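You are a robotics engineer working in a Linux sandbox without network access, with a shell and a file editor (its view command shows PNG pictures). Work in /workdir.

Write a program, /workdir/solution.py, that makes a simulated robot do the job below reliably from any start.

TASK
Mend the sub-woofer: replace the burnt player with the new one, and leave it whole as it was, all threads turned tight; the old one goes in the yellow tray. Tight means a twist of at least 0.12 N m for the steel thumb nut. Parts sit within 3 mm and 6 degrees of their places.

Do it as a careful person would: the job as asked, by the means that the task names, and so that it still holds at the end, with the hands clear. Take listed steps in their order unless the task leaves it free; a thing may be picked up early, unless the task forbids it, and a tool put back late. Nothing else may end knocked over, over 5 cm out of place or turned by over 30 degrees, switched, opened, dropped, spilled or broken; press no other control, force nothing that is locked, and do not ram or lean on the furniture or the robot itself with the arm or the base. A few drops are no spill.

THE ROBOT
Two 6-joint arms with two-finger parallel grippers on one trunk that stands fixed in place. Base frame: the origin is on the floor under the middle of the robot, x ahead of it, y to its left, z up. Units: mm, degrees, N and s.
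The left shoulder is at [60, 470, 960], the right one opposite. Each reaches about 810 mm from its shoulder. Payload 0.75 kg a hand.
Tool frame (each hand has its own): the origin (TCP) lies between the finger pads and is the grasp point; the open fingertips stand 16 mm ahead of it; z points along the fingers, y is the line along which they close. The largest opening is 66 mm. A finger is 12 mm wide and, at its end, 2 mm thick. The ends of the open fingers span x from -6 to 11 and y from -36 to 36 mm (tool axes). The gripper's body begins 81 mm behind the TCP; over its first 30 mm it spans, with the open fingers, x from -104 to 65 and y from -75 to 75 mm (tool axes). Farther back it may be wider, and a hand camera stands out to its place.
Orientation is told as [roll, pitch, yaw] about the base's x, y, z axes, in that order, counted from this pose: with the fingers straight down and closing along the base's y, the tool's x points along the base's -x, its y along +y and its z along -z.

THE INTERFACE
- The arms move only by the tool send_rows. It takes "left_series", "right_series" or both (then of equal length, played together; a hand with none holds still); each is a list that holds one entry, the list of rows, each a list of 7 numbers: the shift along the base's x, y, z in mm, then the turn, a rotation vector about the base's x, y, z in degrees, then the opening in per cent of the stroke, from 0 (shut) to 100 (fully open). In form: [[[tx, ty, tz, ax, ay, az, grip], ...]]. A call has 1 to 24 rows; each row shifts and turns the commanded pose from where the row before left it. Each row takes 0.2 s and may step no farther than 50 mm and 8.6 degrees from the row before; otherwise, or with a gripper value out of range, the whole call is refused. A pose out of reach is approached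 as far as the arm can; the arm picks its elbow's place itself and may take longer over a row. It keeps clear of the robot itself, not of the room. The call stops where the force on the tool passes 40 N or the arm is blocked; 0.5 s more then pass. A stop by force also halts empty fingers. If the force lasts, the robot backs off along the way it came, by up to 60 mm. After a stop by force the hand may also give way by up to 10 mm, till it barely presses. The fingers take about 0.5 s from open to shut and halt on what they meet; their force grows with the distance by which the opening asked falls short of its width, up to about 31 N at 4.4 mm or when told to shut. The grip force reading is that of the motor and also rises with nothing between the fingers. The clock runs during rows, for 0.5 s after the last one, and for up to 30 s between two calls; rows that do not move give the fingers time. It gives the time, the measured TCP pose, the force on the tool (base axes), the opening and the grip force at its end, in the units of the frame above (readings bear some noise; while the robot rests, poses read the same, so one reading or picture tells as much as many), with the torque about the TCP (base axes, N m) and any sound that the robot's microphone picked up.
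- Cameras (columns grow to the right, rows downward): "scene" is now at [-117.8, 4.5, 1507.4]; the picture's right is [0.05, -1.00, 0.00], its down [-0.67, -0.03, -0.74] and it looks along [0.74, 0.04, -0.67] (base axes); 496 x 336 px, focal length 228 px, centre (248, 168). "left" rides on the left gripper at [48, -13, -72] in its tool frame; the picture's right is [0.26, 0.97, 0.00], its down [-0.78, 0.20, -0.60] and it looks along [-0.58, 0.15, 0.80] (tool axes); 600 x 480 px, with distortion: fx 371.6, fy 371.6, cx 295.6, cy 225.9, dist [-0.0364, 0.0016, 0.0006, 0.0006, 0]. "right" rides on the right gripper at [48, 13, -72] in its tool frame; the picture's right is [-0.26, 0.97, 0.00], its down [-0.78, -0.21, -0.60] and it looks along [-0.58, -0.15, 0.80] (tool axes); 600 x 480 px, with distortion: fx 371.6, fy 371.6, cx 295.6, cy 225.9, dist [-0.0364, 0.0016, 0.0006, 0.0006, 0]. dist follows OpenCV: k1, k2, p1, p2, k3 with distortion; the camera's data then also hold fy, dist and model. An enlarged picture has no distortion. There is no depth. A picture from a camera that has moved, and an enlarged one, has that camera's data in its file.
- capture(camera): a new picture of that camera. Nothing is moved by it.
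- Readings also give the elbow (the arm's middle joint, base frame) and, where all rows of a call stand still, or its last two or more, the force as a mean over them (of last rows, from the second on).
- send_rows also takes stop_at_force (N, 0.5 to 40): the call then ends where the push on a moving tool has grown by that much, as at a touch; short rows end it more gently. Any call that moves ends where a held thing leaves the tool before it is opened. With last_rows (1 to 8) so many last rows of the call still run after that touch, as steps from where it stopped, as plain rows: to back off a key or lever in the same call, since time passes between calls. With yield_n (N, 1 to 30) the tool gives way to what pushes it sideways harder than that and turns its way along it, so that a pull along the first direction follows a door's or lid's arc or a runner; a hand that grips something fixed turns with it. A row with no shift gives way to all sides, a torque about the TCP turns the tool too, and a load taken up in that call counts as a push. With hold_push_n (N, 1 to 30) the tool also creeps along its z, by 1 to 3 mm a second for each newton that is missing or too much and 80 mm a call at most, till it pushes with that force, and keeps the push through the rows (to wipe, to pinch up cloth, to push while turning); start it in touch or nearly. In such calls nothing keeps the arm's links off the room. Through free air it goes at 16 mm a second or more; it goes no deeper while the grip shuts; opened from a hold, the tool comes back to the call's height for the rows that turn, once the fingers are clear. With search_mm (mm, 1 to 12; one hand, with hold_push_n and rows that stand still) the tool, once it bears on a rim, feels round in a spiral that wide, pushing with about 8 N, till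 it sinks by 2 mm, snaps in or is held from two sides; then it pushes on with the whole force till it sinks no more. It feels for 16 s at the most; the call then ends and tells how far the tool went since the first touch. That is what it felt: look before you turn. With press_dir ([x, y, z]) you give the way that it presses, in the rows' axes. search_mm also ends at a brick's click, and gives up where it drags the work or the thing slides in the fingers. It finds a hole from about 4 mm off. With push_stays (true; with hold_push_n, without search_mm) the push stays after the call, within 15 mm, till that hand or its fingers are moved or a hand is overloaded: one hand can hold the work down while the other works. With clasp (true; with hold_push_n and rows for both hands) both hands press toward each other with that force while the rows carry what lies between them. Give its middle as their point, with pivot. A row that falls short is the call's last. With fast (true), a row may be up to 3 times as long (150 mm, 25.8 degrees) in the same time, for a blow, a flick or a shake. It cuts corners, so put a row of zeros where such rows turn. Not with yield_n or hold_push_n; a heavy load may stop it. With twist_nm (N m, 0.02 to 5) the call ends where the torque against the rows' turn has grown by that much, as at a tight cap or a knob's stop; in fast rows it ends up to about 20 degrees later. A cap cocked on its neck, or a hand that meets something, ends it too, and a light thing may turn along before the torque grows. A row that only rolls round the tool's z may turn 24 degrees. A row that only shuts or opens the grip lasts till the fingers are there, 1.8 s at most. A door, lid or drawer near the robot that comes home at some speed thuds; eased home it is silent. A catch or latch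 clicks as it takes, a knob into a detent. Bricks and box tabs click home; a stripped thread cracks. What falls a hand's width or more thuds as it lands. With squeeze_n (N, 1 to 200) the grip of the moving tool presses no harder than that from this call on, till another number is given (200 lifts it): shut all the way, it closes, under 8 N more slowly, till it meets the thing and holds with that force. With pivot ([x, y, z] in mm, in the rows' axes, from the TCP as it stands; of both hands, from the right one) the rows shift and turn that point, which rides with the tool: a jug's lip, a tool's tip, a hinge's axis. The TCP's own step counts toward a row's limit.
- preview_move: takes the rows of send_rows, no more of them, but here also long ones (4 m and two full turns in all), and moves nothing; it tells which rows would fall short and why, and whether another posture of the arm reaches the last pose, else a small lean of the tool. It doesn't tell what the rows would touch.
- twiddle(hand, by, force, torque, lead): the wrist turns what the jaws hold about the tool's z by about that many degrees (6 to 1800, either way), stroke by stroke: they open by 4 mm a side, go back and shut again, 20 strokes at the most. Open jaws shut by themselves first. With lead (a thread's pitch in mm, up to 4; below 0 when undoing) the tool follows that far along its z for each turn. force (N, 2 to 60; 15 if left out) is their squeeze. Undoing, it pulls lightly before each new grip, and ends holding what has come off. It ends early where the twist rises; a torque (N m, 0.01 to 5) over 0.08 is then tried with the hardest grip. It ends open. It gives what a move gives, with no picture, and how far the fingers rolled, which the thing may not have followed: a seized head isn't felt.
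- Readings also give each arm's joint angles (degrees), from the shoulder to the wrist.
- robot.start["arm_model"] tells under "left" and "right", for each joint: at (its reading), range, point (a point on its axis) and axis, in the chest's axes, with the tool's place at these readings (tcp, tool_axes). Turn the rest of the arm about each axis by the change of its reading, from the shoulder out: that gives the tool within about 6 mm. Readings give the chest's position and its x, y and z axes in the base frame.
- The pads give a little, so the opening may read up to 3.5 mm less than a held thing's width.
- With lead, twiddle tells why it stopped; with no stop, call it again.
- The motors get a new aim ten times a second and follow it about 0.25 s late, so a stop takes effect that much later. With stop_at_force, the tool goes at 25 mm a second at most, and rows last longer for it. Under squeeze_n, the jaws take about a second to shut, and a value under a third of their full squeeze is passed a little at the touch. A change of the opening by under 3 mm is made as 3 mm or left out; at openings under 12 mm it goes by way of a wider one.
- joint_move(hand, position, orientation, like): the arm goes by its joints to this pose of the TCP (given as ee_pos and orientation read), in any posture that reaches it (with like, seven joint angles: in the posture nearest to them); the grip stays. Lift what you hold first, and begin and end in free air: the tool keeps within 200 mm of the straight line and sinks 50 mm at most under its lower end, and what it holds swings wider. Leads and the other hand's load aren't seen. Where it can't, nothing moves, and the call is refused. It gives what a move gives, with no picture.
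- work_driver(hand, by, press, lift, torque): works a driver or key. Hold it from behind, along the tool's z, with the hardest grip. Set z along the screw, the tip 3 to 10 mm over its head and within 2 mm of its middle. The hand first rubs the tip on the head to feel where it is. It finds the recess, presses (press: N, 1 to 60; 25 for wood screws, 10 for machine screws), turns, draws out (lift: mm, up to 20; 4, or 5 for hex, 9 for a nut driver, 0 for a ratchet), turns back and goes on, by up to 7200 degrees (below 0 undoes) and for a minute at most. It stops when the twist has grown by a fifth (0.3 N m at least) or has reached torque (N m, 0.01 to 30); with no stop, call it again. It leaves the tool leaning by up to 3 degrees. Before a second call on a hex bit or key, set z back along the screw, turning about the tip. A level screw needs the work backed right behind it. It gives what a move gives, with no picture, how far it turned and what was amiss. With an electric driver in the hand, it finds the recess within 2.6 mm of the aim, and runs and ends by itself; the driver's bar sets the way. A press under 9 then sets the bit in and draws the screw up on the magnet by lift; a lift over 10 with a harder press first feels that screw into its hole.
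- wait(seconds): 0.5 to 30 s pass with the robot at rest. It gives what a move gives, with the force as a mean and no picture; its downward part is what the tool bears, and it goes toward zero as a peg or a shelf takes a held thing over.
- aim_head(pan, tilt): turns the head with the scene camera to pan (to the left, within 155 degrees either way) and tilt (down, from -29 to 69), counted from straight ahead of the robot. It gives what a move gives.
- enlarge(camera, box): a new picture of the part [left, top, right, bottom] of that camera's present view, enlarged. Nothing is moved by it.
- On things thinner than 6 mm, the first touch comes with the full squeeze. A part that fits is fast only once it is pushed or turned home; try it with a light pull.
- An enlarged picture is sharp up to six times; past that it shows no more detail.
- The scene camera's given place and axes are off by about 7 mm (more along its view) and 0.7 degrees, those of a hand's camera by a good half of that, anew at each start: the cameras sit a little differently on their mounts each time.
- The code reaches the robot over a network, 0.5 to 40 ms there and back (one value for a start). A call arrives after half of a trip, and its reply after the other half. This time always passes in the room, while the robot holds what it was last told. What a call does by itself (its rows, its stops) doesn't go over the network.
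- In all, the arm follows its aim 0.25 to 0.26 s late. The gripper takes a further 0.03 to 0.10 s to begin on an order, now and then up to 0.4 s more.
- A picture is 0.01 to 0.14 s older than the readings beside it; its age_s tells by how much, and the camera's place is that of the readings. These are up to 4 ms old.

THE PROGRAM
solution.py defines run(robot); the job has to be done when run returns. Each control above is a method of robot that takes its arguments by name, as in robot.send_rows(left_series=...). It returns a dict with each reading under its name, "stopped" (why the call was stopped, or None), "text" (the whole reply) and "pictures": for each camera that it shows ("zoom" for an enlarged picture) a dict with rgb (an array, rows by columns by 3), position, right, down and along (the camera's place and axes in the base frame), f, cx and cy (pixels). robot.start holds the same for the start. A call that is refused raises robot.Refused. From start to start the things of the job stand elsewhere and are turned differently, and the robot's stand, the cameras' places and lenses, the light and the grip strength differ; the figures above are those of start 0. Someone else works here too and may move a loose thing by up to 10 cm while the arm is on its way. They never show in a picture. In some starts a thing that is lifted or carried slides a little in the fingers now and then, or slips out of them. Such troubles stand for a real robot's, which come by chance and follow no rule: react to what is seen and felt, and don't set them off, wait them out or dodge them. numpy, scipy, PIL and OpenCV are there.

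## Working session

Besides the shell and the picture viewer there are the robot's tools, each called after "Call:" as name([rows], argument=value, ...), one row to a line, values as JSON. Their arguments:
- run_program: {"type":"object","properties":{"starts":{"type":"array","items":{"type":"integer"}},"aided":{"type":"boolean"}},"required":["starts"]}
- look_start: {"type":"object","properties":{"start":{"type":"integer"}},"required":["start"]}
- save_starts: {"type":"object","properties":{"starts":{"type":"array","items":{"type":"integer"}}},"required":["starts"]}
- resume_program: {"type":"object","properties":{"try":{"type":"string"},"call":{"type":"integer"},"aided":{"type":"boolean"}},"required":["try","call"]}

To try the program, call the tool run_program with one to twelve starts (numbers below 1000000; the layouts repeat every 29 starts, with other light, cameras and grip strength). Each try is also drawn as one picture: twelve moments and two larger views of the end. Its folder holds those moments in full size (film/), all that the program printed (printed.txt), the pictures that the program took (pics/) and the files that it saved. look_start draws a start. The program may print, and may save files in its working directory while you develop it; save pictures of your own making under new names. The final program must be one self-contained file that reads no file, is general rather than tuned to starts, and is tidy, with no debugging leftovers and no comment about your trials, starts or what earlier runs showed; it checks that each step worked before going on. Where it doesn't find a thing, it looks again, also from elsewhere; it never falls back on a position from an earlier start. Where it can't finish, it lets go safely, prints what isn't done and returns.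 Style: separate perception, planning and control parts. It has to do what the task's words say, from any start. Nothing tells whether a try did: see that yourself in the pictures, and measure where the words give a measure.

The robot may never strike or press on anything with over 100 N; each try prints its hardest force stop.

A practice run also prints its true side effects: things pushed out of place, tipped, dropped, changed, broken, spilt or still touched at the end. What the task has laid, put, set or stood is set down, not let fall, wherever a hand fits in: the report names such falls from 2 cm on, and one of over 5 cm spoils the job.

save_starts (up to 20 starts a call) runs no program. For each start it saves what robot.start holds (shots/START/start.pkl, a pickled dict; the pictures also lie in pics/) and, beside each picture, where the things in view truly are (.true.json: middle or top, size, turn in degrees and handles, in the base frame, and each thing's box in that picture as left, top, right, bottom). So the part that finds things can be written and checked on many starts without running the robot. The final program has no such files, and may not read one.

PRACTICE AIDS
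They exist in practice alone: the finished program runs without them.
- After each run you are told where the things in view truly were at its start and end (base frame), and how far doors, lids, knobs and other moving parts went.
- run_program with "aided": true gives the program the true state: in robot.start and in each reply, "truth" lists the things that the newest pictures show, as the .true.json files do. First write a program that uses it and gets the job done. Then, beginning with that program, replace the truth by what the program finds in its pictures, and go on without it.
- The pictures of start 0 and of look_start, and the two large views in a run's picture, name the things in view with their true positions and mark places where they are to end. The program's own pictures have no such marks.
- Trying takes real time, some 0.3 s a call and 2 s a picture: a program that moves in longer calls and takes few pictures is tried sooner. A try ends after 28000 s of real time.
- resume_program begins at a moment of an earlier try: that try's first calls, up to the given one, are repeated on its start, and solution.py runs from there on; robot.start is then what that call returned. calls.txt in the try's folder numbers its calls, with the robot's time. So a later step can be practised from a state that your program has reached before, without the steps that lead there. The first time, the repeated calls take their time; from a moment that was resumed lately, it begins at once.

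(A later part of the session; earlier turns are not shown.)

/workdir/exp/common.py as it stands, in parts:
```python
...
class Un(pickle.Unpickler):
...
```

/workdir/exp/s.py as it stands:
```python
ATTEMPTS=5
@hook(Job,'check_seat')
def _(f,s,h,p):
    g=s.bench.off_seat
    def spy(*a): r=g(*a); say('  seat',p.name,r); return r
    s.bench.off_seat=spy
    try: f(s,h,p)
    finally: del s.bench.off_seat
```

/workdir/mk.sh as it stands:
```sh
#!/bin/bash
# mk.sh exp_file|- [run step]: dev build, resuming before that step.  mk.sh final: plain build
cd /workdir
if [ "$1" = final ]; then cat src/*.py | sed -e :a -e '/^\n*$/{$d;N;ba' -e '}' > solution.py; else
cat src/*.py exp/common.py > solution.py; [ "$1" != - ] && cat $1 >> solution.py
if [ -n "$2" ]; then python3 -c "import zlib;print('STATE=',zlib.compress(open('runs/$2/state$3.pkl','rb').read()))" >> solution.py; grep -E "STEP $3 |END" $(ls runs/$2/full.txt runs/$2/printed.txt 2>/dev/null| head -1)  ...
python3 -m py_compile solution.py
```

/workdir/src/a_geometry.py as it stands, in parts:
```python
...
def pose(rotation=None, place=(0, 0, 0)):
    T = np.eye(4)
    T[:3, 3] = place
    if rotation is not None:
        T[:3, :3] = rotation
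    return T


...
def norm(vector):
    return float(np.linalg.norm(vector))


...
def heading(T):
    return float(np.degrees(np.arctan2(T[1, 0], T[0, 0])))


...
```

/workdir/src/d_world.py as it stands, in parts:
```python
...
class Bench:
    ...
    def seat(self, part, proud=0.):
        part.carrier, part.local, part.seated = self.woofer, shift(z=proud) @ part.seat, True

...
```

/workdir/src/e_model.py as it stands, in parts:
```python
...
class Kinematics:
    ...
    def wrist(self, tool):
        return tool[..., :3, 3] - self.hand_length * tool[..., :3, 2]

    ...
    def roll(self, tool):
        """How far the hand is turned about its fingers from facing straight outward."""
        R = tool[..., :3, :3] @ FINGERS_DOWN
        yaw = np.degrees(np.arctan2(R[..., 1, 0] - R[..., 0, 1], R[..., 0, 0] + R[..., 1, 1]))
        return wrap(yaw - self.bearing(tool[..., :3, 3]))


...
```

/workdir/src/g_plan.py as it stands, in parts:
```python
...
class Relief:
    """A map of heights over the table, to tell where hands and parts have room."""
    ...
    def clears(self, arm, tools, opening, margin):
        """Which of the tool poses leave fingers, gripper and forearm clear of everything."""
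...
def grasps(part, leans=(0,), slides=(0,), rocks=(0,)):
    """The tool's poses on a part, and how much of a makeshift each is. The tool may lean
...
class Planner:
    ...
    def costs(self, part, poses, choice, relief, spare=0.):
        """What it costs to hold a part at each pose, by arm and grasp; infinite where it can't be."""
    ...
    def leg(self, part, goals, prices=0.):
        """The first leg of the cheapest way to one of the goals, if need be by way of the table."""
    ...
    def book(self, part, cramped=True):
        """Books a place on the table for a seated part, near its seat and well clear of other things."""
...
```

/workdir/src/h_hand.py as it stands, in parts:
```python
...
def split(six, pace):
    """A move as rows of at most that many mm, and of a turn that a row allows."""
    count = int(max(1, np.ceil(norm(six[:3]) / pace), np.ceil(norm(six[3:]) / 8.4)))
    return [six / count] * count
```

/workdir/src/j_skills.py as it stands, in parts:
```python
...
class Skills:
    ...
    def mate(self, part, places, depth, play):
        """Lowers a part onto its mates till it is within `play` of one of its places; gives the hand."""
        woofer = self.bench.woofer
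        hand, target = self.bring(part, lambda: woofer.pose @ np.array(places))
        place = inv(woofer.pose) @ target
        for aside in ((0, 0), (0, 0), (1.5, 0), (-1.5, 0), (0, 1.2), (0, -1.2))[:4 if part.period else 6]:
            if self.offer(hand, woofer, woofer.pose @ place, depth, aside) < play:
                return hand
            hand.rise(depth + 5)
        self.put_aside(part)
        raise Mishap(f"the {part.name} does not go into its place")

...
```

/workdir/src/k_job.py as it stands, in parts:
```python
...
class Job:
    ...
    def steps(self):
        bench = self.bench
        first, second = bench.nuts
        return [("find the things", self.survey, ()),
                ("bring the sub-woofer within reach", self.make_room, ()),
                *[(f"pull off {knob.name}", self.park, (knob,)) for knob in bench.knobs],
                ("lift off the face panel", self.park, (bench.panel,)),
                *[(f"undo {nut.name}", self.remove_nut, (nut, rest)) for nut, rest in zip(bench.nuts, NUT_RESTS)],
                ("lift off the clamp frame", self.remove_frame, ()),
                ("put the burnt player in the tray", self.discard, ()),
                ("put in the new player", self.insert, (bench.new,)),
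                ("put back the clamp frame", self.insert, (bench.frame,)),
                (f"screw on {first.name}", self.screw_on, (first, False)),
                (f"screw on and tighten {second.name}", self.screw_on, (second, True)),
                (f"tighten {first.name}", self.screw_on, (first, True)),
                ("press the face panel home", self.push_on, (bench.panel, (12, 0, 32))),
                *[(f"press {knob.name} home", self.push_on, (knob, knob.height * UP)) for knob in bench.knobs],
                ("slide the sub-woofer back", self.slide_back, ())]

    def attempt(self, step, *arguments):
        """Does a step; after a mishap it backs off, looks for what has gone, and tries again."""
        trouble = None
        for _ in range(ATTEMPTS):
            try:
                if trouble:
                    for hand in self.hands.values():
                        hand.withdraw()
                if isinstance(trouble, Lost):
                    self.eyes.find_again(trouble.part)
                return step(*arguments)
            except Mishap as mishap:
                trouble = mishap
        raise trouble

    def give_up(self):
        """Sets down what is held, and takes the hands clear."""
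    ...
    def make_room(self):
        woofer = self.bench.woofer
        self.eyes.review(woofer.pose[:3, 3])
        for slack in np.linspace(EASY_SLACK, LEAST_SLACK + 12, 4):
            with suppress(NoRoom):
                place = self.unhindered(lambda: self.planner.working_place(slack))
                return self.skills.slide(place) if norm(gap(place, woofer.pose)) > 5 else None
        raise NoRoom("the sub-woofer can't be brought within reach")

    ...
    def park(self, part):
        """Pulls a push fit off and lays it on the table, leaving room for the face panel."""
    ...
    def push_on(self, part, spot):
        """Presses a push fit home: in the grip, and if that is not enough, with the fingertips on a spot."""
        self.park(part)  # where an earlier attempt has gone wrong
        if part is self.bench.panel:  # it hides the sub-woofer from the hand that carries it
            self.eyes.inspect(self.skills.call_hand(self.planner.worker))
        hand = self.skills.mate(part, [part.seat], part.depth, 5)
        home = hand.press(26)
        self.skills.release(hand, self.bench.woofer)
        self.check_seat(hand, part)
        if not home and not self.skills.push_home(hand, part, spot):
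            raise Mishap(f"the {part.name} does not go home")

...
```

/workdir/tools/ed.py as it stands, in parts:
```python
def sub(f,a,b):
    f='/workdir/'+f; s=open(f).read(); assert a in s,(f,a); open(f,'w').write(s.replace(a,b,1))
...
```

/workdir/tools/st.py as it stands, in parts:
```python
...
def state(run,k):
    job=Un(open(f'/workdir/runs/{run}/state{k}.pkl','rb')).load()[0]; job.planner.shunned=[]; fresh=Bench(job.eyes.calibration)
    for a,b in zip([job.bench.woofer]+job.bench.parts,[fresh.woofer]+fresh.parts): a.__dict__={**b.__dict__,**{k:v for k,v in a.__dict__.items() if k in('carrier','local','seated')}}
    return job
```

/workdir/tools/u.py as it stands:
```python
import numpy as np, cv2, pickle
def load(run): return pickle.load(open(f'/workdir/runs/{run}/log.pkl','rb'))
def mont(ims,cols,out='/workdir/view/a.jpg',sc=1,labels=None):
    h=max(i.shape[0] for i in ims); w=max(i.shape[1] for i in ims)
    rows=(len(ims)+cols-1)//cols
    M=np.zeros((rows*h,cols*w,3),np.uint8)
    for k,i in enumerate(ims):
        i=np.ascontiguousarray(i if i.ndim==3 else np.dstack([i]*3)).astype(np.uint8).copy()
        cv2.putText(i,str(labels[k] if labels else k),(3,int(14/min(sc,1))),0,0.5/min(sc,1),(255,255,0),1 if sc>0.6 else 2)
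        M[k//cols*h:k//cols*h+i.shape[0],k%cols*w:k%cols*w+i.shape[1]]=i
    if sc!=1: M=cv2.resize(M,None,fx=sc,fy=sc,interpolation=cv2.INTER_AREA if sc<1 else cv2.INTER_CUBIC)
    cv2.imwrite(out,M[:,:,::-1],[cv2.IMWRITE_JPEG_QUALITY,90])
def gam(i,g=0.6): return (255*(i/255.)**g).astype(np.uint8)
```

```bash
cd /workdir && cp -r src old/src_051 && cat > /tmp/e.py <<'EOF'
exec(open('/workdir/tools/ed.py').read())
sub('k_job','''        with suppress(NoRoom):
            return plan()
        place, new.local''','''        if new.carrier is not None:
            return plan()
        with suppress(NoRoom):
            return plan()
        place, new.local''')
sub('k_job','''        self.park(part)  # where an earlier attempt has gone wrong
        if part is self.bench.panel:  # it hides the sub-woofer from the hand that carries it
''','''        with suppress(NoRoom):
            self.park(part)  # where an earlier attempt has gone wrong
        if part is self.bench.panel and not part.held:  # it hides the sub-woofer from the hand that carries it
''')
sub('k_job','''                (f"screw on and tighten {second.name}", self.screw_on, (second, True)),
                (f"tighten {first.name}", self.screw_on, (first, True)),
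''','''                (f"screw on {second.name}", self.screw_on, (second, True)),
                *[(f"tighten {nut.name}", self.screw_on, (nut, True)) for nut in bench.nuts],
''')
sub('k_job','''        except Mishap as mishap:
            job.give_up()
            print(f"Stopped, as {mishap}. Not''','''        except Exception as trouble:
            job.give_up()
            print(f"Stopped: {trouble}. Not''')
sub('j_skills','''lambda: woofer.pose @ np.array(places))
''','''lambda: woofer.pose @ np.array(places), loosen=self.unplug)
''')
EOF
cat tools/ed.py; python3 /tmp/e.py; cat tools/st.py
```

```text
def sub(f,a,b):
    f='/workdir/'+f; s=open(f).read(); assert a in s,(f,a); open(f,'w').write(s.replace(a,b,1))
def cut(f,a,z,b):
    f='/workdir/'+f; s=open(f).read(); i=s.index(a); j=s.index(z,i) if z else len(s); open(f,'w').write(s[:i]+b+s[j:])
exec(open('/workdir/tools/v.py').read())
np.set_printoptions(precision=1,suppress=True,linewidth=200)
PX=None
def state(run,k):
    job=Un(open(f'/workdir/runs/{run}/state{k}.pkl','rb')).load()[0]; job.planner.shunned=[]; fresh=Bench(job.eyes.calibration)
    for a,b in zip([job.bench.woofer]+job.bench.parts,[fresh.woofer]+fresh.parts): a.__dict__={**b.__dict__,**{k:v for k,v in a.__dict__.items() if k in('carrier','local','seated')}}
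    return jobTraceback (most recent call last):
  File "/tmp/e.py", line 2, in <module>
    sub('k_job','''        with suppress(NoRoom):
    ~~~^^^^^^^^^^^^^^^^^^^^^^^^^^^^^^^^^^^^^^^^^^
                return plan()
                ^^^^^^^^^^^^^
    ...<3 lines>...
                return plan()
                ^^^^^^^^^^^^^
            place, new.local''')
            ^^^^^^^^^^^^^^^^^^^^
  File "<string>", line 2, in sub
FileNotFoundError: [Errno 2] No such file or directory: '/workdir/k_job'
```

```bash
cd /workdir && sed -i "s#f='/workdir/'+f;#f='/workdir/'+(f if '/' in f else 'src/'+f+'.py');#" tools/ed.py && python3 /tmp/e.py && ./mk.sh exp/s.py && cat > /tmp/t.py <<'EOF'
exec(open('/workdir/tools/st.py').read())
for r in '58 59 61 63 64 67 69 70 71 72 75 82'.split():
    j=state('051_start'+r,15); b=j.bench; p=b.panel; was=p.pose[:2,3].copy(); b.seat(p); j.planner.booked.clear()
    try: T=j.planner.book(p); res=T[:2,3]
    except Mishap as e: res='none'
    j5=state('051_start'+r,5)
    print(r,j.planner.worker,'box',b.woofer.pose[:2,3],round(heading(b.woofer.pose),1),'was',j5.bench.woofer.pose[:2,3],round(heading(j5.bench.woofer.pose),1),'panel',was,res)
EOF
head -20 tools/v.py | cut -c1-200; python3 /tmp/t.py 2>&1 | tail -14
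```

```text
import sys,glob; sys.path[:0]=['/workdir/tools']
from u import *
exec(''.join(open(f).read() for f in sorted(glob.glob('/workdir/src/*.py'))))
def mkview(l):
    v=View(l['pic']); v.pose=l['pose']
    if l.get('mount') is not None: v.screens=[(finger_shape(l['opening'],.7),inv(l['mount']))]
    return v
def draw(view,shape,T,im=None,col=(255,0,0),up=1,g=.8):
    im=cv2.resize(gam(view.rgb,g),None,fx=up,fy=up,interpolation=cv2.INTER_CUBIC) if im is None else im
    for u in outline(view,shape,T)[1]: cv2.circle(im,tuple(np.round(((u+.5)*up-.5)*16).astype(int)),10,col,-1,cv2.LINE_AA,4)
    return im
def ortho(v,T,x0,x1,y0,y1,z,S=3,g=1):
    X,Y=np.meshgrid(np.arange(x0,x1,1/S),np.arange(y1,y0,-1/S)); uv=v.project(apply(T,np.dstack([X,Y,X*0+z]))).astype(np.float32)
    o=gam(cv2.remap(v.rgb,uv[...,0],uv[...,1],cv2.INTER_CUBIC),g); st=20 if S<4 else 10
    for x in range(-200,201,st):
        if x0<x<x1: cv2.putText(o,str(x),(int((x-x0)*S)-10,o.shape[0]-3),0,.35,(255,0,255))
        for y in range(-200,201,st): cv2.circle(o,(int((x-x0)*S),int((y1-y)*S)),1,(255,0,255),-1)
    for y in range(-200,201,st): cv2.putText(o,str(y),(1,int((y1-y)*S)+4),0,.35,(255,0,255))
    return o
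def truthpose(l,name,k=0):
58 left box [416.8 138.9] 0.1 was [415.5 142.7] -0.1 panel [419.2 318.1] [400. 320.]
59 left box [362.   27.5] 7.9 was [362.4  36.6] 11.3 panel [355.5 258.6] none
61 left box [402.5 134.8] 0.2 was [389.9 151. ] 0.3 panel [386.7 334.1] [385. 320.]
63 left box [395.5  97.1] 4.7 was [389.5 108. ] 4.3 panel [354.5 319.2] [355. 305.]
64 left box [413.3 116.7] 0.8 was [406.7 129.5] 1.1 panel [373.1 318.1] [370. 305.]
67 left box [433.1 141.9] 2.2 was [426.5 152.1] 3.4 panel [386.  334.3] [385. 320.]
69 left box [453.6 165.9] 1.1 was [443.6 176.4] 2.3 panel [445.7 349.8] [445. 350.]
70 left box [359.4  66.1] 4.0 was [357.7  73.3] 5.2 panel [369.9 260.5] [370. 260.]
71 left box [379.5  64.4] 9.3 was [374.1  80. ] 10.8 panel [341.3 288.1] [355. 275.]
72 left box [465.8 187.4] 6.5 was [457.8 197.5] 5.8 panel [447.6 378.7] [445. 365.]
75 left box [398.  142.4] 0.6 was [395.4 150.4] -0.2 panel [384.4 334.2] [385. 320.]
82 left box [391.1  90.9] 2.1 was [385.1 105.9] 2.0 panel [369.2 291. ] [370. 275.]
```

Call:
run_program(starts=[60,62,65,66,68,73,74,76,77,78,79,80], aided=true)

```text
start 60: the program ran to its end; ended at 2003 s after 1324 calls; force stops 0; side effects: none; picture: runs/052_start60/film.png
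truly, at the start (base frame, mm): new player middle [457.0, -60.0, 756.0], turned -125.0 degrees; sub-woofer face panel middle [495.0, 100.0, 870.0], turned -90.0 degrees; black control knob middle [419.0, 138.0, 890.0], turned -90.0 degrees; black control knob middle [455.0, 138.0, 890.0], turned -90.0 degrees; black control knob middle [491.0, 138.0, 890.0], turned -90.0 degrees; burnt player middle [465.0, 62.0, 866.0], turned -90.0 degrees; yellow tray top [342.0, -100.0, 744.0], turned -79.0 degrees; yellow tray middle [342.0, -100.0, 751.0], turned -79.0 degrees; small sub-woofer middle [495.0, 100.0, 817.0], turned -90.0 degrees
truly, at the end (base frame, mm): new player middle [463.0, 72.0, 866.0], turned -94.0 degrees; clamp frame middle [463.0, 72.0, 861.0], turned -94.0 degrees; sub-woofer face panel middle [496.0, 107.0, 870.0], turned -94.0 degrees; black control knob middle [424.0, 151.0, 890.0], turned -95.0 degrees; black control knob middle [459.0, 148.0, 890.0], turned -95.0 degrees; black control knob middle [495.0, 145.0, 890.0], turned -95.0 degrees; burnt player middle [340.0, -100.0, 760.0], turned -169.0 degrees; yellow tray top [342.0, -100.0, 744.0], turned -79.0 degrees; yellow audio lead middle [383.0, 652.0, 742.0]; rear right speaker middle [575.0, 475.0, 792.0], turned -90.0 degrees
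609 s11   ** MISHAP the clamp frame does not sit in its place ['attempt', 'insert', 'check_seat']
629 s11   ** MISHAP the clamp frame does not come off ['bring', 'pick', 'lift']
1324 sx END

start 62: the program ran to its end; ended at 1765 s after 1140 calls; force stops 0; side effects: none; picture: runs/052_start62/film.png
truly, at the start (base frame, mm): new player middle [510.0, -63.0, 756.0], turned -149.0 degrees; sub-woofer face panel middle [495.0, 100.0, 870.0], turned -90.0 degrees; black control knob middle [419.0, 138.0, 890.0], turned -90.0 degrees; black control knob middle [455.0, 138.0, 890.0], turned -90.0 degrees; black control knob middle [491.0, 138.0, 890.0], turned -90.0 degrees; burnt player middle [465.0, 62.0, 866.0], turned -90.0 degrees; yellow tray top [320.0, -114.0, 744.0], turned -87.0 degrees; yellow tray middle [320.0, -114.0, 751.0], turned -87.0 degrees; small sub-woofer middle [495.0, 100.0, 817.0], turned -90.0 degrees
truly, at the end (base frame, mm): new player middle [465.0, 74.0, 866.0], turned -94.0 degrees; clamp frame middle [465.0, 74.0, 861.0], turned -94.0 degrees; sub-woofer face panel middle [498.0, 109.0, 870.0], turned -94.0 degrees; black control knob middle [425.0, 152.0, 890.0], turned -94.0 degrees; black control knob middle [461.0, 150.0, 890.0], turned -95.0 degrees; black control knob middle [497.0, 147.0, 890.0], turned -96.0 degrees; burnt player middle [316.0, -117.0, 760.0], turned -177.0 degrees; yellow tray top [320.0, -114.0, 744.0], turned -87.0 degrees; yellow audio lead middle [383.0, 652.0, 742.0]; rear right speaker middle [575.0, 475.0, 792.0], turned -90.0 degrees
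1140 sx END

start 65: the program ran to its end; ended at 1753 s after 1098 calls; force stops 0; side effects: none; picture: runs/052_start65/film.png
truly, at the start (base frame, mm): new player middle [362.0, -96.0, 756.0], turned -117.0 degrees; clamp frame middle [365.0, 112.0, 861.0], turned -90.0 degrees; sub-woofer face panel middle [395.0, 150.0, 870.0], turned -90.0 degrees; black control knob middle [319.0, 188.0, 890.0], turned -90.0 degrees; black control knob middle [355.0, 188.0, 890.0], turned -90.0 degrees; black control knob middle [391.0, 188.0, 890.0], turned -90.0 degrees; burnt player middle [365.0, 112.0, 866.0], turned -90.0 degrees; yellow tray top [332.0, 7.0, 744.0], turned -9.0 degrees; yellow tray middle [332.0, 7.0, 751.0], turned -9.0 degrees; small sub-woofer middle [395.0, 150.0, 817.0], turned -90.0 degrees
truly, at the end (base frame, mm): new player middle [370.0, 98.0, 866.0], turned -89.0 degrees; clamp frame middle [370.0, 99.0, 861.0], turned -89.0 degrees; steel thumb nut middle [424.0, 98.0, 870.0], turned -146.0 degrees; sub-woofer face panel middle [400.0, 136.0, 870.0], turned -89.0 degrees; black control knob middle [360.0, 174.0, 890.0], turned -89.0 degrees; black control knob middle [396.0, 174.0, 890.0], turned -92.0 degrees; burnt player middle [331.0, 1.0, 760.0], turned -69.0 degrees; yellow tray top [332.0, 6.0, 744.0], turned -9.0 degrees; rear right speaker middle [475.0, 525.0, 792.0], turned -90.0 degrees; front right speaker middle [475.0, 620.0, 792.0], turned -90.0 degrees; small sub-woofer middle [400.0, 136.0, 817.0], turned -89.0 degrees; yellow audio lead middle [282.0, 703.0, 742.0]
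1098 sx END

start 66: the program ran to its end; ended at 1874 s after 1234 calls; force stops 0; side effects: none; picture: runs/052_start66/film.png
truly, at the start (base frame, mm): new player middle [544.0, -45.0, 756.0], turned 45.0 degrees; sub-woofer face panel middle [495.0, 100.0, 870.0], turned -90.0 degrees; black control knob middle [419.0, 138.0, 890.0], turned -90.0 degrees; black control knob middle [455.0, 138.0, 890.0], turned -90.0 degrees; black control knob middle [491.0, 138.0, 890.0], turned -90.0 degrees; burnt player middle [465.0, 62.0, 866.0], turned -90.0 degrees; yellow tray top [311.0, -96.0, 744.0], turned -96.0 degrees; yellow tray middle [311.0, -96.0, 751.0], turned -96.0 degrees; small sub-woofer middle [495.0, 100.0, 817.0], turned -90.0 degrees; rear right speaker middle [575.0, 475.0, 792.0], turned -90.0 degrees
truly, at the end (base frame, mm): new player middle [461.0, 76.0, 866.0], turned -95.0 degrees; clamp frame middle [460.0, 77.0, 861.0], turned -95.0 degrees; sub-woofer face panel middle [494.0, 111.0, 870.0], turned -96.0 degrees; black control knob middle [423.0, 156.0, 890.0], turned -97.0 degrees; black control knob middle [458.0, 152.0, 890.0], turned -98.0 degrees; black control knob middle [494.0, 149.0, 890.0], turned -97.0 degrees; burnt player middle [309.0, -95.0, 760.0], turned 172.0 degrees; yellow tray top [311.0, -96.0, 744.0], turned -96.0 degrees; yellow audio lead middle [383.0, 652.0, 742.0]
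1234 sx END

start 68: the program ran to its end; ended at 1732 s after 1078 calls; force stops 0; side effects: none; picture: runs/052_start68/film.png
truly, at the start (base frame, mm): new player middle [605.0, -58.0, 756.0], turned -8.0 degrees; sub-woofer face panel middle [445.0, 50.0, 870.0], turned -90.0 degrees; black control knob middle [369.0, 88.0, 890.0], turned -90.0 degrees; black control knob middle [405.0, 88.0, 890.0], turned -90.0 degrees; black control knob middle [441.0, 88.0, 890.0], turned -90.0 degrees; burnt player middle [415.0, 12.0, 866.0], turned -90.0 degrees; yellow tray top [382.0, -148.0, 744.0], turned 13.0 degrees; small sub-woofer middle [445.0, 50.0, 817.0], turned -90.0 degrees; yellow tray middle [382.0, -148.0, 751.0], turned 13.0 degrees; rear right speaker middle [525.0, 425.0, 792.0], turned -90.0 degrees
truly, at the end (base frame, mm): new player middle [413.0, 25.0, 866.0], turned -96.0 degrees; clamp frame middle [413.0, 25.0, 861.0], turned -96.0 degrees; sub-woofer face panel middle [446.0, 59.0, 870.0], turned -96.0 degrees; black control knob middle [411.0, 102.0, 890.0], turned -96.0 degrees; black control knob middle [446.0, 98.0, 890.0], turned -96.0 degrees; burnt player middle [381.0, -149.0, 760.0], turned -78.0 degrees; yellow tray top [382.0, -148.0, 744.0], turned 13.0 degrees; yellow audio lead middle [333.0, 602.0, 742.0]; rear right speaker middle [525.0, 425.0, 792.0], turned -90.0 degrees; front right speaker middle [525.0, 520.0, 792.0], turned -90.0 degrees; red audio lead middle [405.0, 615.0, 743.0]
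1078 sx END

start 73: the program ran to its end; ended at 1958 s after 1257 calls; force stops 0; side effects: none; picture: runs/052_start73/film.png
truly, at the start (base frame, mm): new player middle [553.0, -35.0, 756.0], turned 156.0 degrees; sub-woofer face panel middle [495.0, 100.0, 870.0], turned -90.0 degrees; black control knob middle [419.0, 138.0, 890.0], turned -90.0 degrees; black control knob middle [455.0, 138.0, 890.0], turned -90.0 degrees; burnt player middle [465.0, 62.0, 866.0], turned -90.0 degrees; yellow tray top [359.0, -83.0, 744.0], turned -133.0 degrees; yellow tray middle [359.0, -83.0, 751.0], turned -133.0 degrees; small sub-woofer middle [495.0, 100.0, 817.0], turned -90.0 degrees; purple jack plug middle [330.0, 764.0, 746.0], turned -180.0 degrees; yellow jack plug middle [365.0, 763.0, 746.0], turned -178.0 degrees; yellow jack plug middle [400.0, 763.0, 746.0], turned -1.0 degrees; yellow audio lead middle [383.0, 652.0, 742.0]; red jack plug middle [437.0, 763.0, 746.0], turned -180.0 degrees; red jack plug middle [473.0, 763.0, 746.0], turned -1.0 degrees; red audio lead middle [455.0, 665.0, 743.0]; test player middle [575.0, 683.0, 777.0], turned -90.0 degrees
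truly, at the end (base frame, mm): new player middle [461.0, 73.0, 866.0], turned -96.0 degrees; clamp frame middle [461.0, 74.0, 861.0], turned -96.0 degrees; sub-woofer face panel middle [495.0, 107.0, 870.0], turned -96.0 degrees; black control knob middle [424.0, 153.0, 890.0], turned -98.0 degrees; black control knob middle [459.0, 149.0, 890.0], turned -97.0 degrees; black control knob middle [495.0, 146.0, 890.0], turned -99.0 degrees; burnt player middle [357.0, -87.0, 760.0], turned 167.0 degrees; yellow tray top [359.0, -83.0, 744.0], turned -133.0 degrees; yellow audio lead middle [383.0, 652.0, 742.0]; rear right speaker middle [575.0, 475.0, 792.0], turned -90.0 degrees
1257 sx END

start 74: the program ran to its end; ended at 1852 s after 1157 calls; force stops 0; side effects: none; picture: runs/052_start74/film.png
truly, at the start (base frame, mm): new player middle [442.0, -141.0, 756.0], turned -19.0 degrees; sub-woofer face panel middle [445.0, 50.0, 870.0], turned -90.0 degrees; black control knob middle [369.0, 88.0, 890.0], turned -90.0 degrees; black control knob middle [405.0, 88.0, 890.0], turned -90.0 degrees; black control knob middle [441.0, 88.0, 890.0], turned -90.0 degrees; burnt player middle [415.0, 12.0, 866.0], turned -90.0 degrees; yellow tray top [304.0, -154.0, 744.0], turned -79.0 degrees; small sub-woofer middle [445.0, 50.0, 817.0], turned -90.0 degrees; yellow tray middle [304.0, -154.0, 751.0], turned -79.0 degrees; sub-woofer leaflet middle [703.0, 163.0, 873.0], turned -85.0 degrees; rear right speaker middle [525.0, 425.0, 792.0], turned -90.0 degrees
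truly, at the end (base frame, mm): new player middle [412.0, 26.0, 866.0], turned -96.0 degrees; clamp frame middle [411.0, 27.0, 861.0], turned -95.0 degrees; sub-woofer face panel middle [445.0, 61.0, 870.0], turned -95.0 degrees; black control knob middle [409.0, 103.0, 890.0], turned -95.0 degrees; black control knob middle [445.0, 99.0, 890.0], turned -97.0 degrees; burnt player middle [302.0, -156.0, 760.0], turned -169.0 degrees; yellow tray top [304.0, -154.0, 744.0], turned -79.0 degrees; yellow audio lead middle [333.0, 602.0, 742.0]; rear right speaker middle [525.0, 425.0, 792.0], turned -90.0 degrees; front right speaker middle [525.0, 520.0, 792.0], turned -90.0 degrees; red audio lead middle [405.0, 615.0, 743.0]; yellow tray middle [304.0, -154.0, 751.0], turned -79.0 degrees; purple jack plug middle [280.0, 714.0, 746.0], turned -180.0 degrees
1157 sx END

start 76: the program ran to its end; ended at 1933 s after 1234 calls; force stops 0; side effects: none; picture: runs/052_start76/film.png
truly, at the start (base frame, mm): new player middle [550.0, -161.0, 756.0], turned -137.0 degrees; sub-woofer face panel middle [445.0, 0.0, 870.0], turned -90.0 degrees; black control knob middle [369.0, 38.0, 890.0], turned -90.0 degrees; black control knob middle [405.0, 38.0, 890.0], turned -90.0 degrees; black control knob middle [441.0, 38.0, 890.0], turned -90.0 degrees; burnt player middle [415.0, -38.0, 866.0], turned -90.0 degrees; yellow tray top [340.0, -204.0, 744.0], turned -88.0 degrees; small sub-woofer middle [445.0, 0.0, 817.0], turned -90.0 degrees; yellow tray middle [340.0, -204.0, 751.0], turned -88.0 degrees; rear right speaker middle [525.0, 375.0, 792.0], turned -90.0 degrees; sub-woofer leaflet middle [735.0, 138.0, 873.0], turned -86.0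 degrees
truly, at the end (base frame, mm): new player middle [417.0, -39.0, 866.0], turned -86.0 degrees; clamp frame middle [415.0, -39.0, 861.0], turned -86.0 degrees; sub-woofer face panel middle [443.0, 1.0, 870.0], turned -86.0 degrees; black control knob middle [365.0, 33.0, 890.0], turned -85.0 degrees; black control knob middle [401.0, 36.0, 890.0], turned -87.0 degrees; black control knob middle [437.0, 38.0, 890.0], turned -86.0 degrees; burnt player middle [339.0, -200.0, 760.0], turned 2.0 degrees; yellow tray top [340.0, -204.0, 744.0], turned -88.0 degrees; yellow audio lead middle [333.0, 552.0, 742.0]; red audio lead middle [405.0, 565.0, 743.0]; front right speaker middle [525.0, 470.0, 792.0], turned -90.0 degrees; rear right speaker middle [525.0, 375.0, 792.0], turned -90.0 degrees; yellow tray middle [340.0, -204.0, 751.0], turned -88.0 degrees; test player middle [525.0, 583.0, 777.0], turned -90.0 degrees
1050 s16   ** MISHAP the face panel is not where it was expected ['pick', 'grasp', 'confirm']
1234 sx END

start 77: the program ran to its end; ended at 1958 s after 1269 calls; force stops 0; side effects: none; picture: runs/052_start77/film.png
truly, at the start (base frame, mm): new player middle [549.0, -58.0, 756.0], turned -17.0 degrees; clamp frame middle [465.0, 62.0, 861.0], turned -90.0 degrees; sub-woofer face panel middle [495.0, 100.0, 870.0], turned -90.0 degrees; black control knob middle [419.0, 138.0, 890.0], turned -90.0 degrees; black control knob middle [455.0, 138.0, 890.0], turned -90.0 degrees; black control knob middle [491.0, 138.0, 890.0], turned -90.0 degrees; burnt player middle [465.0, 62.0, 866.0], turned -90.0 degrees; yellow tray top [314.0, -90.0, 744.0], turned -87.0 degrees; yellow tray middle [314.0, -90.0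, 751.0], turned -87.0 degrees; small sub-woofer middle [495.0, 100.0, 817.0], turned -90.0 degrees
truly, at the end (base frame, mm): new player middle [462.0, 76.0, 866.0], turned -96.0 degrees; clamp frame middle [461.0, 76.0, 861.0], turned -95.0 degrees; sub-woofer face panel middle [496.0, 110.0, 870.0], turned -96.0 degrees; black control knob middle [460.0, 152.0, 890.0], turned -118.0 degrees; black control knob middle [496.0, 148.0, 890.0], turned -116.0 degrees; burnt player middle [313.0, -93.0, 760.0], turned -178.0 degrees; yellow tray top [314.0, -90.0, 744.0], turned -87.0 degrees; yellow audio lead middle [383.0, 652.0, 742.0]; rear right speaker middle [575.0, 475.0, 792.0], turned -90.0 degrees
1269 sx END

start 78: the program ran to its end; ended at 2072 s after 1298 calls; force stops 0; side effects: none; picture: runs/052_start78/film.png
truly, at the start (base frame, mm): new player middle [482.0, -47.0, 756.0], turned 79.0 degrees; sub-woofer face panel middle [495.0, 100.0, 870.0], turned -90.0 degrees; black control knob middle [419.0, 138.0, 890.0], turned -90.0 degrees; black control knob middle [455.0, 138.0, 890.0], turned -90.0 degrees; black control knob middle [491.0, 138.0, 890.0], turned -90.0 degrees; burnt player middle [465.0, 62.0, 866.0], turned -90.0 degrees; yellow tray top [354.0, -91.0, 744.0], turned -111.0 degrees; small sub-woofer middle [495.0, 100.0, 817.0], turned -90.0 degrees; yellow tray middle [354.0, -91.0, 751.0], turned -111.0 degrees; rear right speaker middle [575.0, 475.0, 792.0], turned -90.0 degrees; sub-woofer leaflet middle [765.0, 258.0, 873.0], turned -93.0 degrees
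truly, at the end (base frame, mm): new player middle [460.0, 74.0, 866.0], turned -97.0 degrees; clamp frame middle [460.0, 75.0, 861.0], turned -97.0 degrees; sub-woofer face panel middle [495.0, 108.0, 870.0], turned -97.0 degrees; black control knob middle [424.0, 154.0, 890.0], turned -97.0 degrees; black control knob middle [460.0, 150.0, 890.0], turned -142.0 degrees; black control knob middle [496.0, 146.0, 890.0], turned -97.0 degrees; burnt player middle [353.0, -90.0, 760.0], turned 174.0 degrees; yellow tray top [354.0, -91.0, 744.0], turned -111.0 degrees; yellow audio lead middle [383.0, 652.0, 742.0]; rear right speaker middle [575.0, 475.0, 792.0], turned -90.0 degrees
1175 s18   ** MISHAP the knob 2 is not where it was expected ['pick', 'grasp', 'confirm']
1298 sx END

start 79: the program ran to its end; ended at 1777 s after 1132 calls; force stops 0; side effects: none; picture: runs/052_start79/film.png
truly, at the start (base frame, mm): new player middle [482.0, -175.0, 756.0], turned -75.0 degrees; sub-woofer face panel middle [445.0, 0.0, 870.0], turned -90.0 degrees; black control knob middle [369.0, 38.0, 890.0], turned -90.0 degrees; black control knob middle [405.0, 38.0, 890.0], turned -90.0 degrees; black control knob middle [441.0, 38.0, 890.0], turned -90.0 degrees; burnt player middle [415.0, -38.0, 866.0], turned -90.0 degrees; yellow tray top [353.0, -197.0, 744.0], turned -102.0 degrees; small sub-woofer middle [445.0, 0.0, 817.0], turned -90.0 degrees; yellow tray middle [353.0, -197.0, 751.0], turned -102.0 degrees; sub-woofer leaflet middle [706.0, 97.0, 873.0], turned -96.0 degrees; rear right speaker middle [525.0, 375.0, 792.0], turned -90.0 degrees
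truly, at the end (base frame, mm): new player middle [418.0, -44.0, 866.0], turned -86.0 degrees; clamp frame middle [417.0, -44.0, 861.0], turned -85.0 degrees; sub-woofer face panel middle [445.0, -4.0, 870.0], turned -85.0 degrees; black control knob middle [366.0, 28.0, 890.0], turned -85.0 degrees; black control knob middle [402.0, 30.0, 890.0], turned -86.0 degrees; black control knob middle [438.0, 33.0, 890.0], turned -86.0 degrees; burnt player middle [353.0, -199.0, 760.0], turned -12.0 degrees; yellow tray top [353.0, -197.0, 744.0], turned -102.0 degrees; yellow audio lead middle [333.0, 552.0, 742.0]; red audio lead middle [405.0, 565.0, 743.0]; front right speaker middle [525.0, 470.0, 792.0], turned -90.0 degrees; rear right speaker middle [525.0, 375.0, 792.0], turned -90.0 degrees; purple jack plug middle [280.0, 664.0, 746.0], turned -180.0 degrees; yellow jack plug middle [315.0, 663.0, 746.0], turned -178.0 degrees; yellow tray middle [353.0, -197.0, 751.0], turned -102.0 degrees; yellow jack plug middle [350.0, 663.0, 746.0], turned -1.0 degrees
1132 sx END

start 80: the program ran to its end; ended at 1835 s after 1171 calls; force stops 0; side effects: none; picture: runs/052_start80/film.png
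truly, at the start (base frame, mm): new player middle [500.0, -146.0, 756.0], turned 23.0 degrees; sub-woofer face panel middle [445.0, 0.0, 870.0], turned -90.0 degrees; black control knob middle [369.0, 38.0, 890.0], turned -90.0 degrees; black control knob middle [405.0, 38.0, 890.0], turned -90.0 degrees; black control knob middle [441.0, 38.0, 890.0], turned -90.0 degrees; burnt player middle [415.0, -38.0, 866.0], turned -90.0 degrees; yellow tray top [330.0, -199.0, 744.0], turned -79.0 degrees; yellow tray middle [330.0, -199.0, 751.0], turned -79.0 degrees; small sub-woofer middle [445.0, 0.0, 817.0], turned -90.0 degrees
truly, at the end (base frame, mm): new player middle [418.0, -43.0, 866.0], turned -86.0 degrees; clamp frame middle [417.0, -43.0, 861.0], turned -86.0 degrees; sub-woofer face panel middle [446.0, -3.0, 870.0], turned -86.0 degrees; black control knob middle [367.0, 29.0, 890.0], turned -87.0 degrees; black control knob middle [403.0, 31.0, 890.0], turned -103.0 degrees; black control knob middle [439.0, 34.0, 890.0], turned -100.0 degrees; burnt player middle [330.0, -198.0, 760.0], turned 12.0 degrees; yellow tray top [331.0, -199.0, 744.0], turned -79.0 degrees; yellow audio lead middle [333.0, 552.0, 742.0]; red audio lead middle [405.0, 565.0, 743.0]; front right speaker middle [525.0, 470.0, 792.0], turned -90.0 degrees; rear right speaker middle [525.0, 375.0, 792.0], turned -90.0 degrees; yellow tray middle [331.0, -199.0, 751.0], turned -79.0 degrees; test player middle [525.0, 583.0, 777.0], turned -90.0 degrees
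1171 sx END
```

```bash
cd /workdir; sed -n '/STEP 11 /,/STEP 12 /p' runs/052_start60/full.txt | cut -c1-150; grep -h "seat clamp\|seat new" runs/052_*/full.txt | awk '{$1="";$2="";print}' | sort | cut -c1-80; cat > /tmp/t.py <<'EOF'
exec(open('/workdir/tools/st.py').read())
for r in '77 78 80'.split():
    for k in range(3):
        job=Un(open(f'/workdir/runs/052_start{r}/state{18+k}.pkl','rb')).load()[0]
        j=state('052_start'+r,17+k); p=j.bench.knobs[k]; pl=j.planner; rel=Relief(j.bench,p); arm=pl.arms[pl.worker]
        tools=p.pose@grasps(p)[0]
        print(r,k,heading(job.bench.knobs[k].leg.stance).round(),p.pose[:2,3],heading(p.pose).round(),'roll',arm.roll(tools),'near',np.linalg.norm((arm.wrist(tools)-arm.shoulder)[...,:2],axis=-1),arm.clears if 0 else rel.clears(arm,tools,p.gape,10),pl.costs(p,[p.pose],grasps(p),rel)[0,0])
EOF
python3 /tmp/t.py; cat tools/show2.py
```

```text
 574  974 STEP 11 put back the clamp frame
 576  978   see clamp frame 0.74 [-0.4 -0.2 -0.1  0.4]
 580  984   load m0.73 n201 [ 0.2  0.4 -0.2  0.2 -0.7  0.2] w 36.8
 588  992   pull (5, 16, 3.5) True Fmin -4.9 w 36.8
 591  997   load m0.78 n201 [ 0.2 -0.1 -0.4 -0.   0.3  0.2] w 36.8
 605 1014   sink left -1.1 xy [0.1 0.5] F [ 2.7 -1.5 10.8]
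 609 1017   see clamp frame 0.58 [ 3.8  0.7 -2.6  0.1]
 609 1017   seat clamp frame [ 3.8  0.3 -3.7  0.   0.  -0.1]
 609 1017   ** MISHAP the clamp frame does not sit in its place ['attempt', 'insert', 'check_seat']
 614 1024   see clamp frame 0.55 [ 1.2 -0.1 -1.6  0. ]
 618 1030   load m0.41 n224 [-3.8  0.6  0.2  0.5  1.1 -0. ] w 37.2
 629 1041   pull (5, 16, 3.5) False Fmin -16.6 w 37.2
 629 1041   ** MISHAP the clamp frame does not come off ['bring', 'pick', 'lift']
 637 1054   see clamp frame 0.56 [-4.6 -0.2  1.9  0.1]
 641 1061   load m0.49 n212 [-0.1  0.6 -0.  -0.4 -0.7 -0.2] w 37.2
 651 1070   pull (5, 16, 3.5) True Fmin -15.1 w 36.8
 654 1074   load m0.80 n212 [-0.1 -0.  -1.8  0.4  0.   0.1] w 36.8
 665 1085   sink left 0.5 xy [0.4 0.2] F [ 1.9 -1.1  9.9]
 669 1089   see clamp frame 0.57 [ 0.2  0.5 -2.  -0.2]
 669 1089   seat clamp frame [-0.3  0.4 -1.4  0.   0.  -0.7]
 669 1089 STEP 12 screw on thumb nut 1
  seat clamp frame [ 0.2 0.7 -1.9 0. 0. 0.1]
  seat clamp frame [ 0.7 -0.2 -1.9 0. 0. -0.4]
  seat clamp frame [ 0.8 -0.2 -1.7 0. 0. -0.1]
  seat clamp frame [ 1. -0.1 -1.7 0. 0. 0.2]
  seat clamp frame [ 3.8 0.3 -3.7 0. 0. -0.1]
  seat clamp frame [-0. 0.7 -1.7 0. 0. 0.3]
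  seat clamp frame [-0.2 0. -1.9 0. 0. -0.2]
  seat clamp frame [-0.3 -0.2 -1.8 0. 0. -0.3]
  seat clamp frame [-0.3 0. -1.9 0. 0. -0.1]
  seat clamp frame [-0.3 0.4 -1.4 0. 0. -0.7]
  seat clamp frame [-0.6 0. -1.8 0. 0. 0.1]
  seat clamp frame [-0.6 0.2 -1.7 0. 0. -0.7]
  seat clamp frame [-0.7 0.5 -1.6 0. 0. -0.3]
  seat new player [ 0.1 -0.3 -1.2 0. 0. -0.1]
  seat new player [ 0.1 1.3 -1. 0. 0. 0.2]
  seat new player [ 0.6 0.8 -1.9 0. 0. -0.1]
  seat new player [ 0.7 -0.9 -0.1 0. 0. 0.2]
  seat new player [-0. -0.5 -0.8 0. 0. -0.2]
  seat new player [-0.2 -0.2 -0.5 0. 0. 0.3]
  seat new player [-0.6 -0.2 -0.1 0. 0. -0.1]
  seat new player [-0.6 -0.5 -0.3 0. 0. 0.1]
  seat new player [-0.7 0. 0.5 0. 0. 0.3]
  seat new player [-0.9 0.4 -0.1 0. 0. 0.4]
  seat new player [-1.2 -0.4 -1. 0. 0. -0.2]
  seat new player [-1.3 0.8 -0.5 0. 0. -0.5]
exec(open('/workdir/tools/v.py').read())
# show2.py run:call ... : pictures with fits from several runs
C={}; S=[]
for a in sys.argv[1:]:
    r,n=a.split(':'); C.setdefault(r,None); C[r]=C[r] or loadn(r); S.append([l for l in C[r] if l['n']<=int(n)][-1])
mont([shown(l) for l in S],min(len(S),3 if len(S)!=4 else 2),sc=.7 if len(S)>2 else 1,labels=[a[4:] for a in sys.argv[1:]])Traceback (most recent call last):
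  File "/tmp/t.py", line 7, in <module>
    print(r,k,heading(job.bench.knobs[k].leg.stance).round(),p.pose[:2,3],heading(p.pose).round(),'roll',arm.roll(tools),'near',np.linalg.norm((arm.wrist(tools)-arm.shoulder)[...,:2],axis=-1),arm.clears if 0 else rel.clears(arm,tools,p.gape,10),pl.costs(p,[p.pose],grasps(p),rel)[0,0])
              ^^^^^^^^^^^^^^^^^^^^^^^^^^^^^^^^^^^^^^^^^^^^
AttributeError: 'float' object has no attribute 'round'
```

```bash
cd /workdir && sed -i 's/heading(job.bench.knobs\[k\].leg.stance).round()/round(heading(job.bench.knobs[k].leg.stance))/; s/heading(p.pose).round()/round(heading(p.pose))/' /tmp/t.py && python3 /tmp/t.py; python3 tools/show2.py 052_start60:609 052_start60:669; sed -n '/def frame_shape/,/^def nut/p' src/c_shapes.py; sed -n '/^def best_standing/,/^def [a-z_]*(/p' src/b_vision.py; sed -n '/^def guesses_near/,/^def [a-z_]*(/p' src/b_vision.py
```

```text
77 0 0 [550.3 334.7] -29 roll [-13.3 166.7] near [510.  507.1] [ True  True] [0.2 inf]
77 1 0 [385.7 454.6] 1 roll [   3.5 -176.4] near [327.5 324.5] [ True  True] [ 0. inf]
77 2 0 [582.  288.4] -89 roll [-69.3 110.4] near [553.2 552.1] [ True  True] [ 8.3 15.4]
78 0 0 [540.1 332.6] -58 roll [-42.3 137.4] near [500.5 498.3] [ True  True] [ 2. inf]
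78 1 45 [595.5 334.2] 1 roll [  15.4 -164.5] near [553.9 551. ] [ True  True] [3.9 inf]
78 2 0 [371.1 529.3] 1 roll [ -9.3 170.6] near [318.2 315.2] [ True  True] [0.1 inf]
80 0 0 [505.5 229.3] 10 roll [  38.5 -141.2] near [507.6 505.2] [ True  True] [1.7 inf]
80 1 0 [549.9 229.4] -20 roll [   6.4 -173.6] near [547.3 544.3] [ True  True] [ 0. inf]
80 2 0 [550.2 184.9] -20 roll [  10.2 -169.8] near [568.6 565.6] [ True  True] [18.4  inf]
def frame_shape():
    shape = Shape(2.)
    shape.rect(-63, 63, -19, 19, 4.5)
    shape.rect(-37.5, 37.5, -12.3, 12.3, 4.5)
    for side in (-1, 1):
        shape.circle(53 * side, 0, 4.5, 3.6)
        shape.block(-63, 63, *sorted((12.3 * side, 19 * side)), 0, 4.5)
        shape.block(*sorted((37.5 * side, 63 * side)), -19, 19, 0, 4.5)
    shape.paint(GREY, grid((-56, -44, 44, 56), (-11, 11)), 4.5)
    return shape


def player_shape(new):
    shape = Shape(1.5)
    shape.rect(-34.9, 34.9, -10.6, 10.6, 33)
    shape.block(-34.9, 34.9, -10.6, 10.6, 9, 33)
    shape.rect(-42, 42, -15, 15, 9)
    shape.block(-42, 42, -15, 15, 0, 9)
    shape.paint(GREEN, np.r_[grid((-30, -10, 10, 30), (-13, 13)), grid((-39, 39), (-8, 8))], 9)
    for x in (-27.4, -19.5, -11.6, -3.7) if new else (-27.4,):
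        shape.rect(x - 3.1, x + 3.1, -8.3, -3.7, 33, 1)
    if new:
        shape.rect(5.8, 21.2, 1.3, 7.5, 33, 1)
        shape.rect(7.2, 19.8, 2.7, 6.1, 33, -1)
        shape.paint(DARK, [(-32, 4), (-14, -2), (2, 6), (2, 0), (2, -6), (25, 3), (31, 3), (28, 7)], 33)
    else:
        shape.circle(-7.3, .6, 33, 9.5, 1)
        shape.rect(17.7, 35.5, -6, 6, 33, 1)
    return shape


def tray_shape():
    shape = Shape(3.)
    shape.rect(-60, 60, -42.5, 42.5, 21.5)
    shape.block(-60, 60, -42.5, 42.5, 0, 4)
    for side in (-1, 1):
        shape.block(-60, 60, *sorted((39.5 * side, 42.5 * side)), 0, 21.5)
        shape.block(*sorted((57 * side, 60 * side)), -42.5, 42.5, 0, 21.5)
    shape.paint(YELLOW, grid((-45, -15, 15, 45), (-30, 30)), 14)
    return shape


def best_standing(view, shape, guesses, rise=2., lean=.7):
    """Refines guesses of where a shape stands; gives the best one's score, from 0 to 1, and pose."""
    best, back = (0., None), inv(view.pose)
    for guess in guesses:
        fit = refine(view, shape, back @ guess, back @ shift(*guess[:3, 3]), (10, 10, rise, lean, lean, 10),
                     widths=(4, 3, 2, 1.5, 1, 1))
        score = fit.support / (fit.count + .1 * len(shape.points)) * colour_match(view, shape, fit.T)
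        if score > best[0]:
            best = score, view.pose @ fit.T
    return best


def fit_fingers(views, shapes, told):
def guesses_near(view, shape, T):
    """Likely poses of a shape that lies within a centimetre of T, and slopes like it."""
    guesses = overhead_guesses(view, shape, T[:3, 3], 10, heading(T) + np.arange(-8, 9, 4), 3)
    return [guess @ slope(T) for guess in guesses + [shift(*aside) @ level(T) for aside in grid((0, -4, 4), (0, -4, 4))]]


def askew_guesses(view, shape, centres, radius, headings, keep=150):
```

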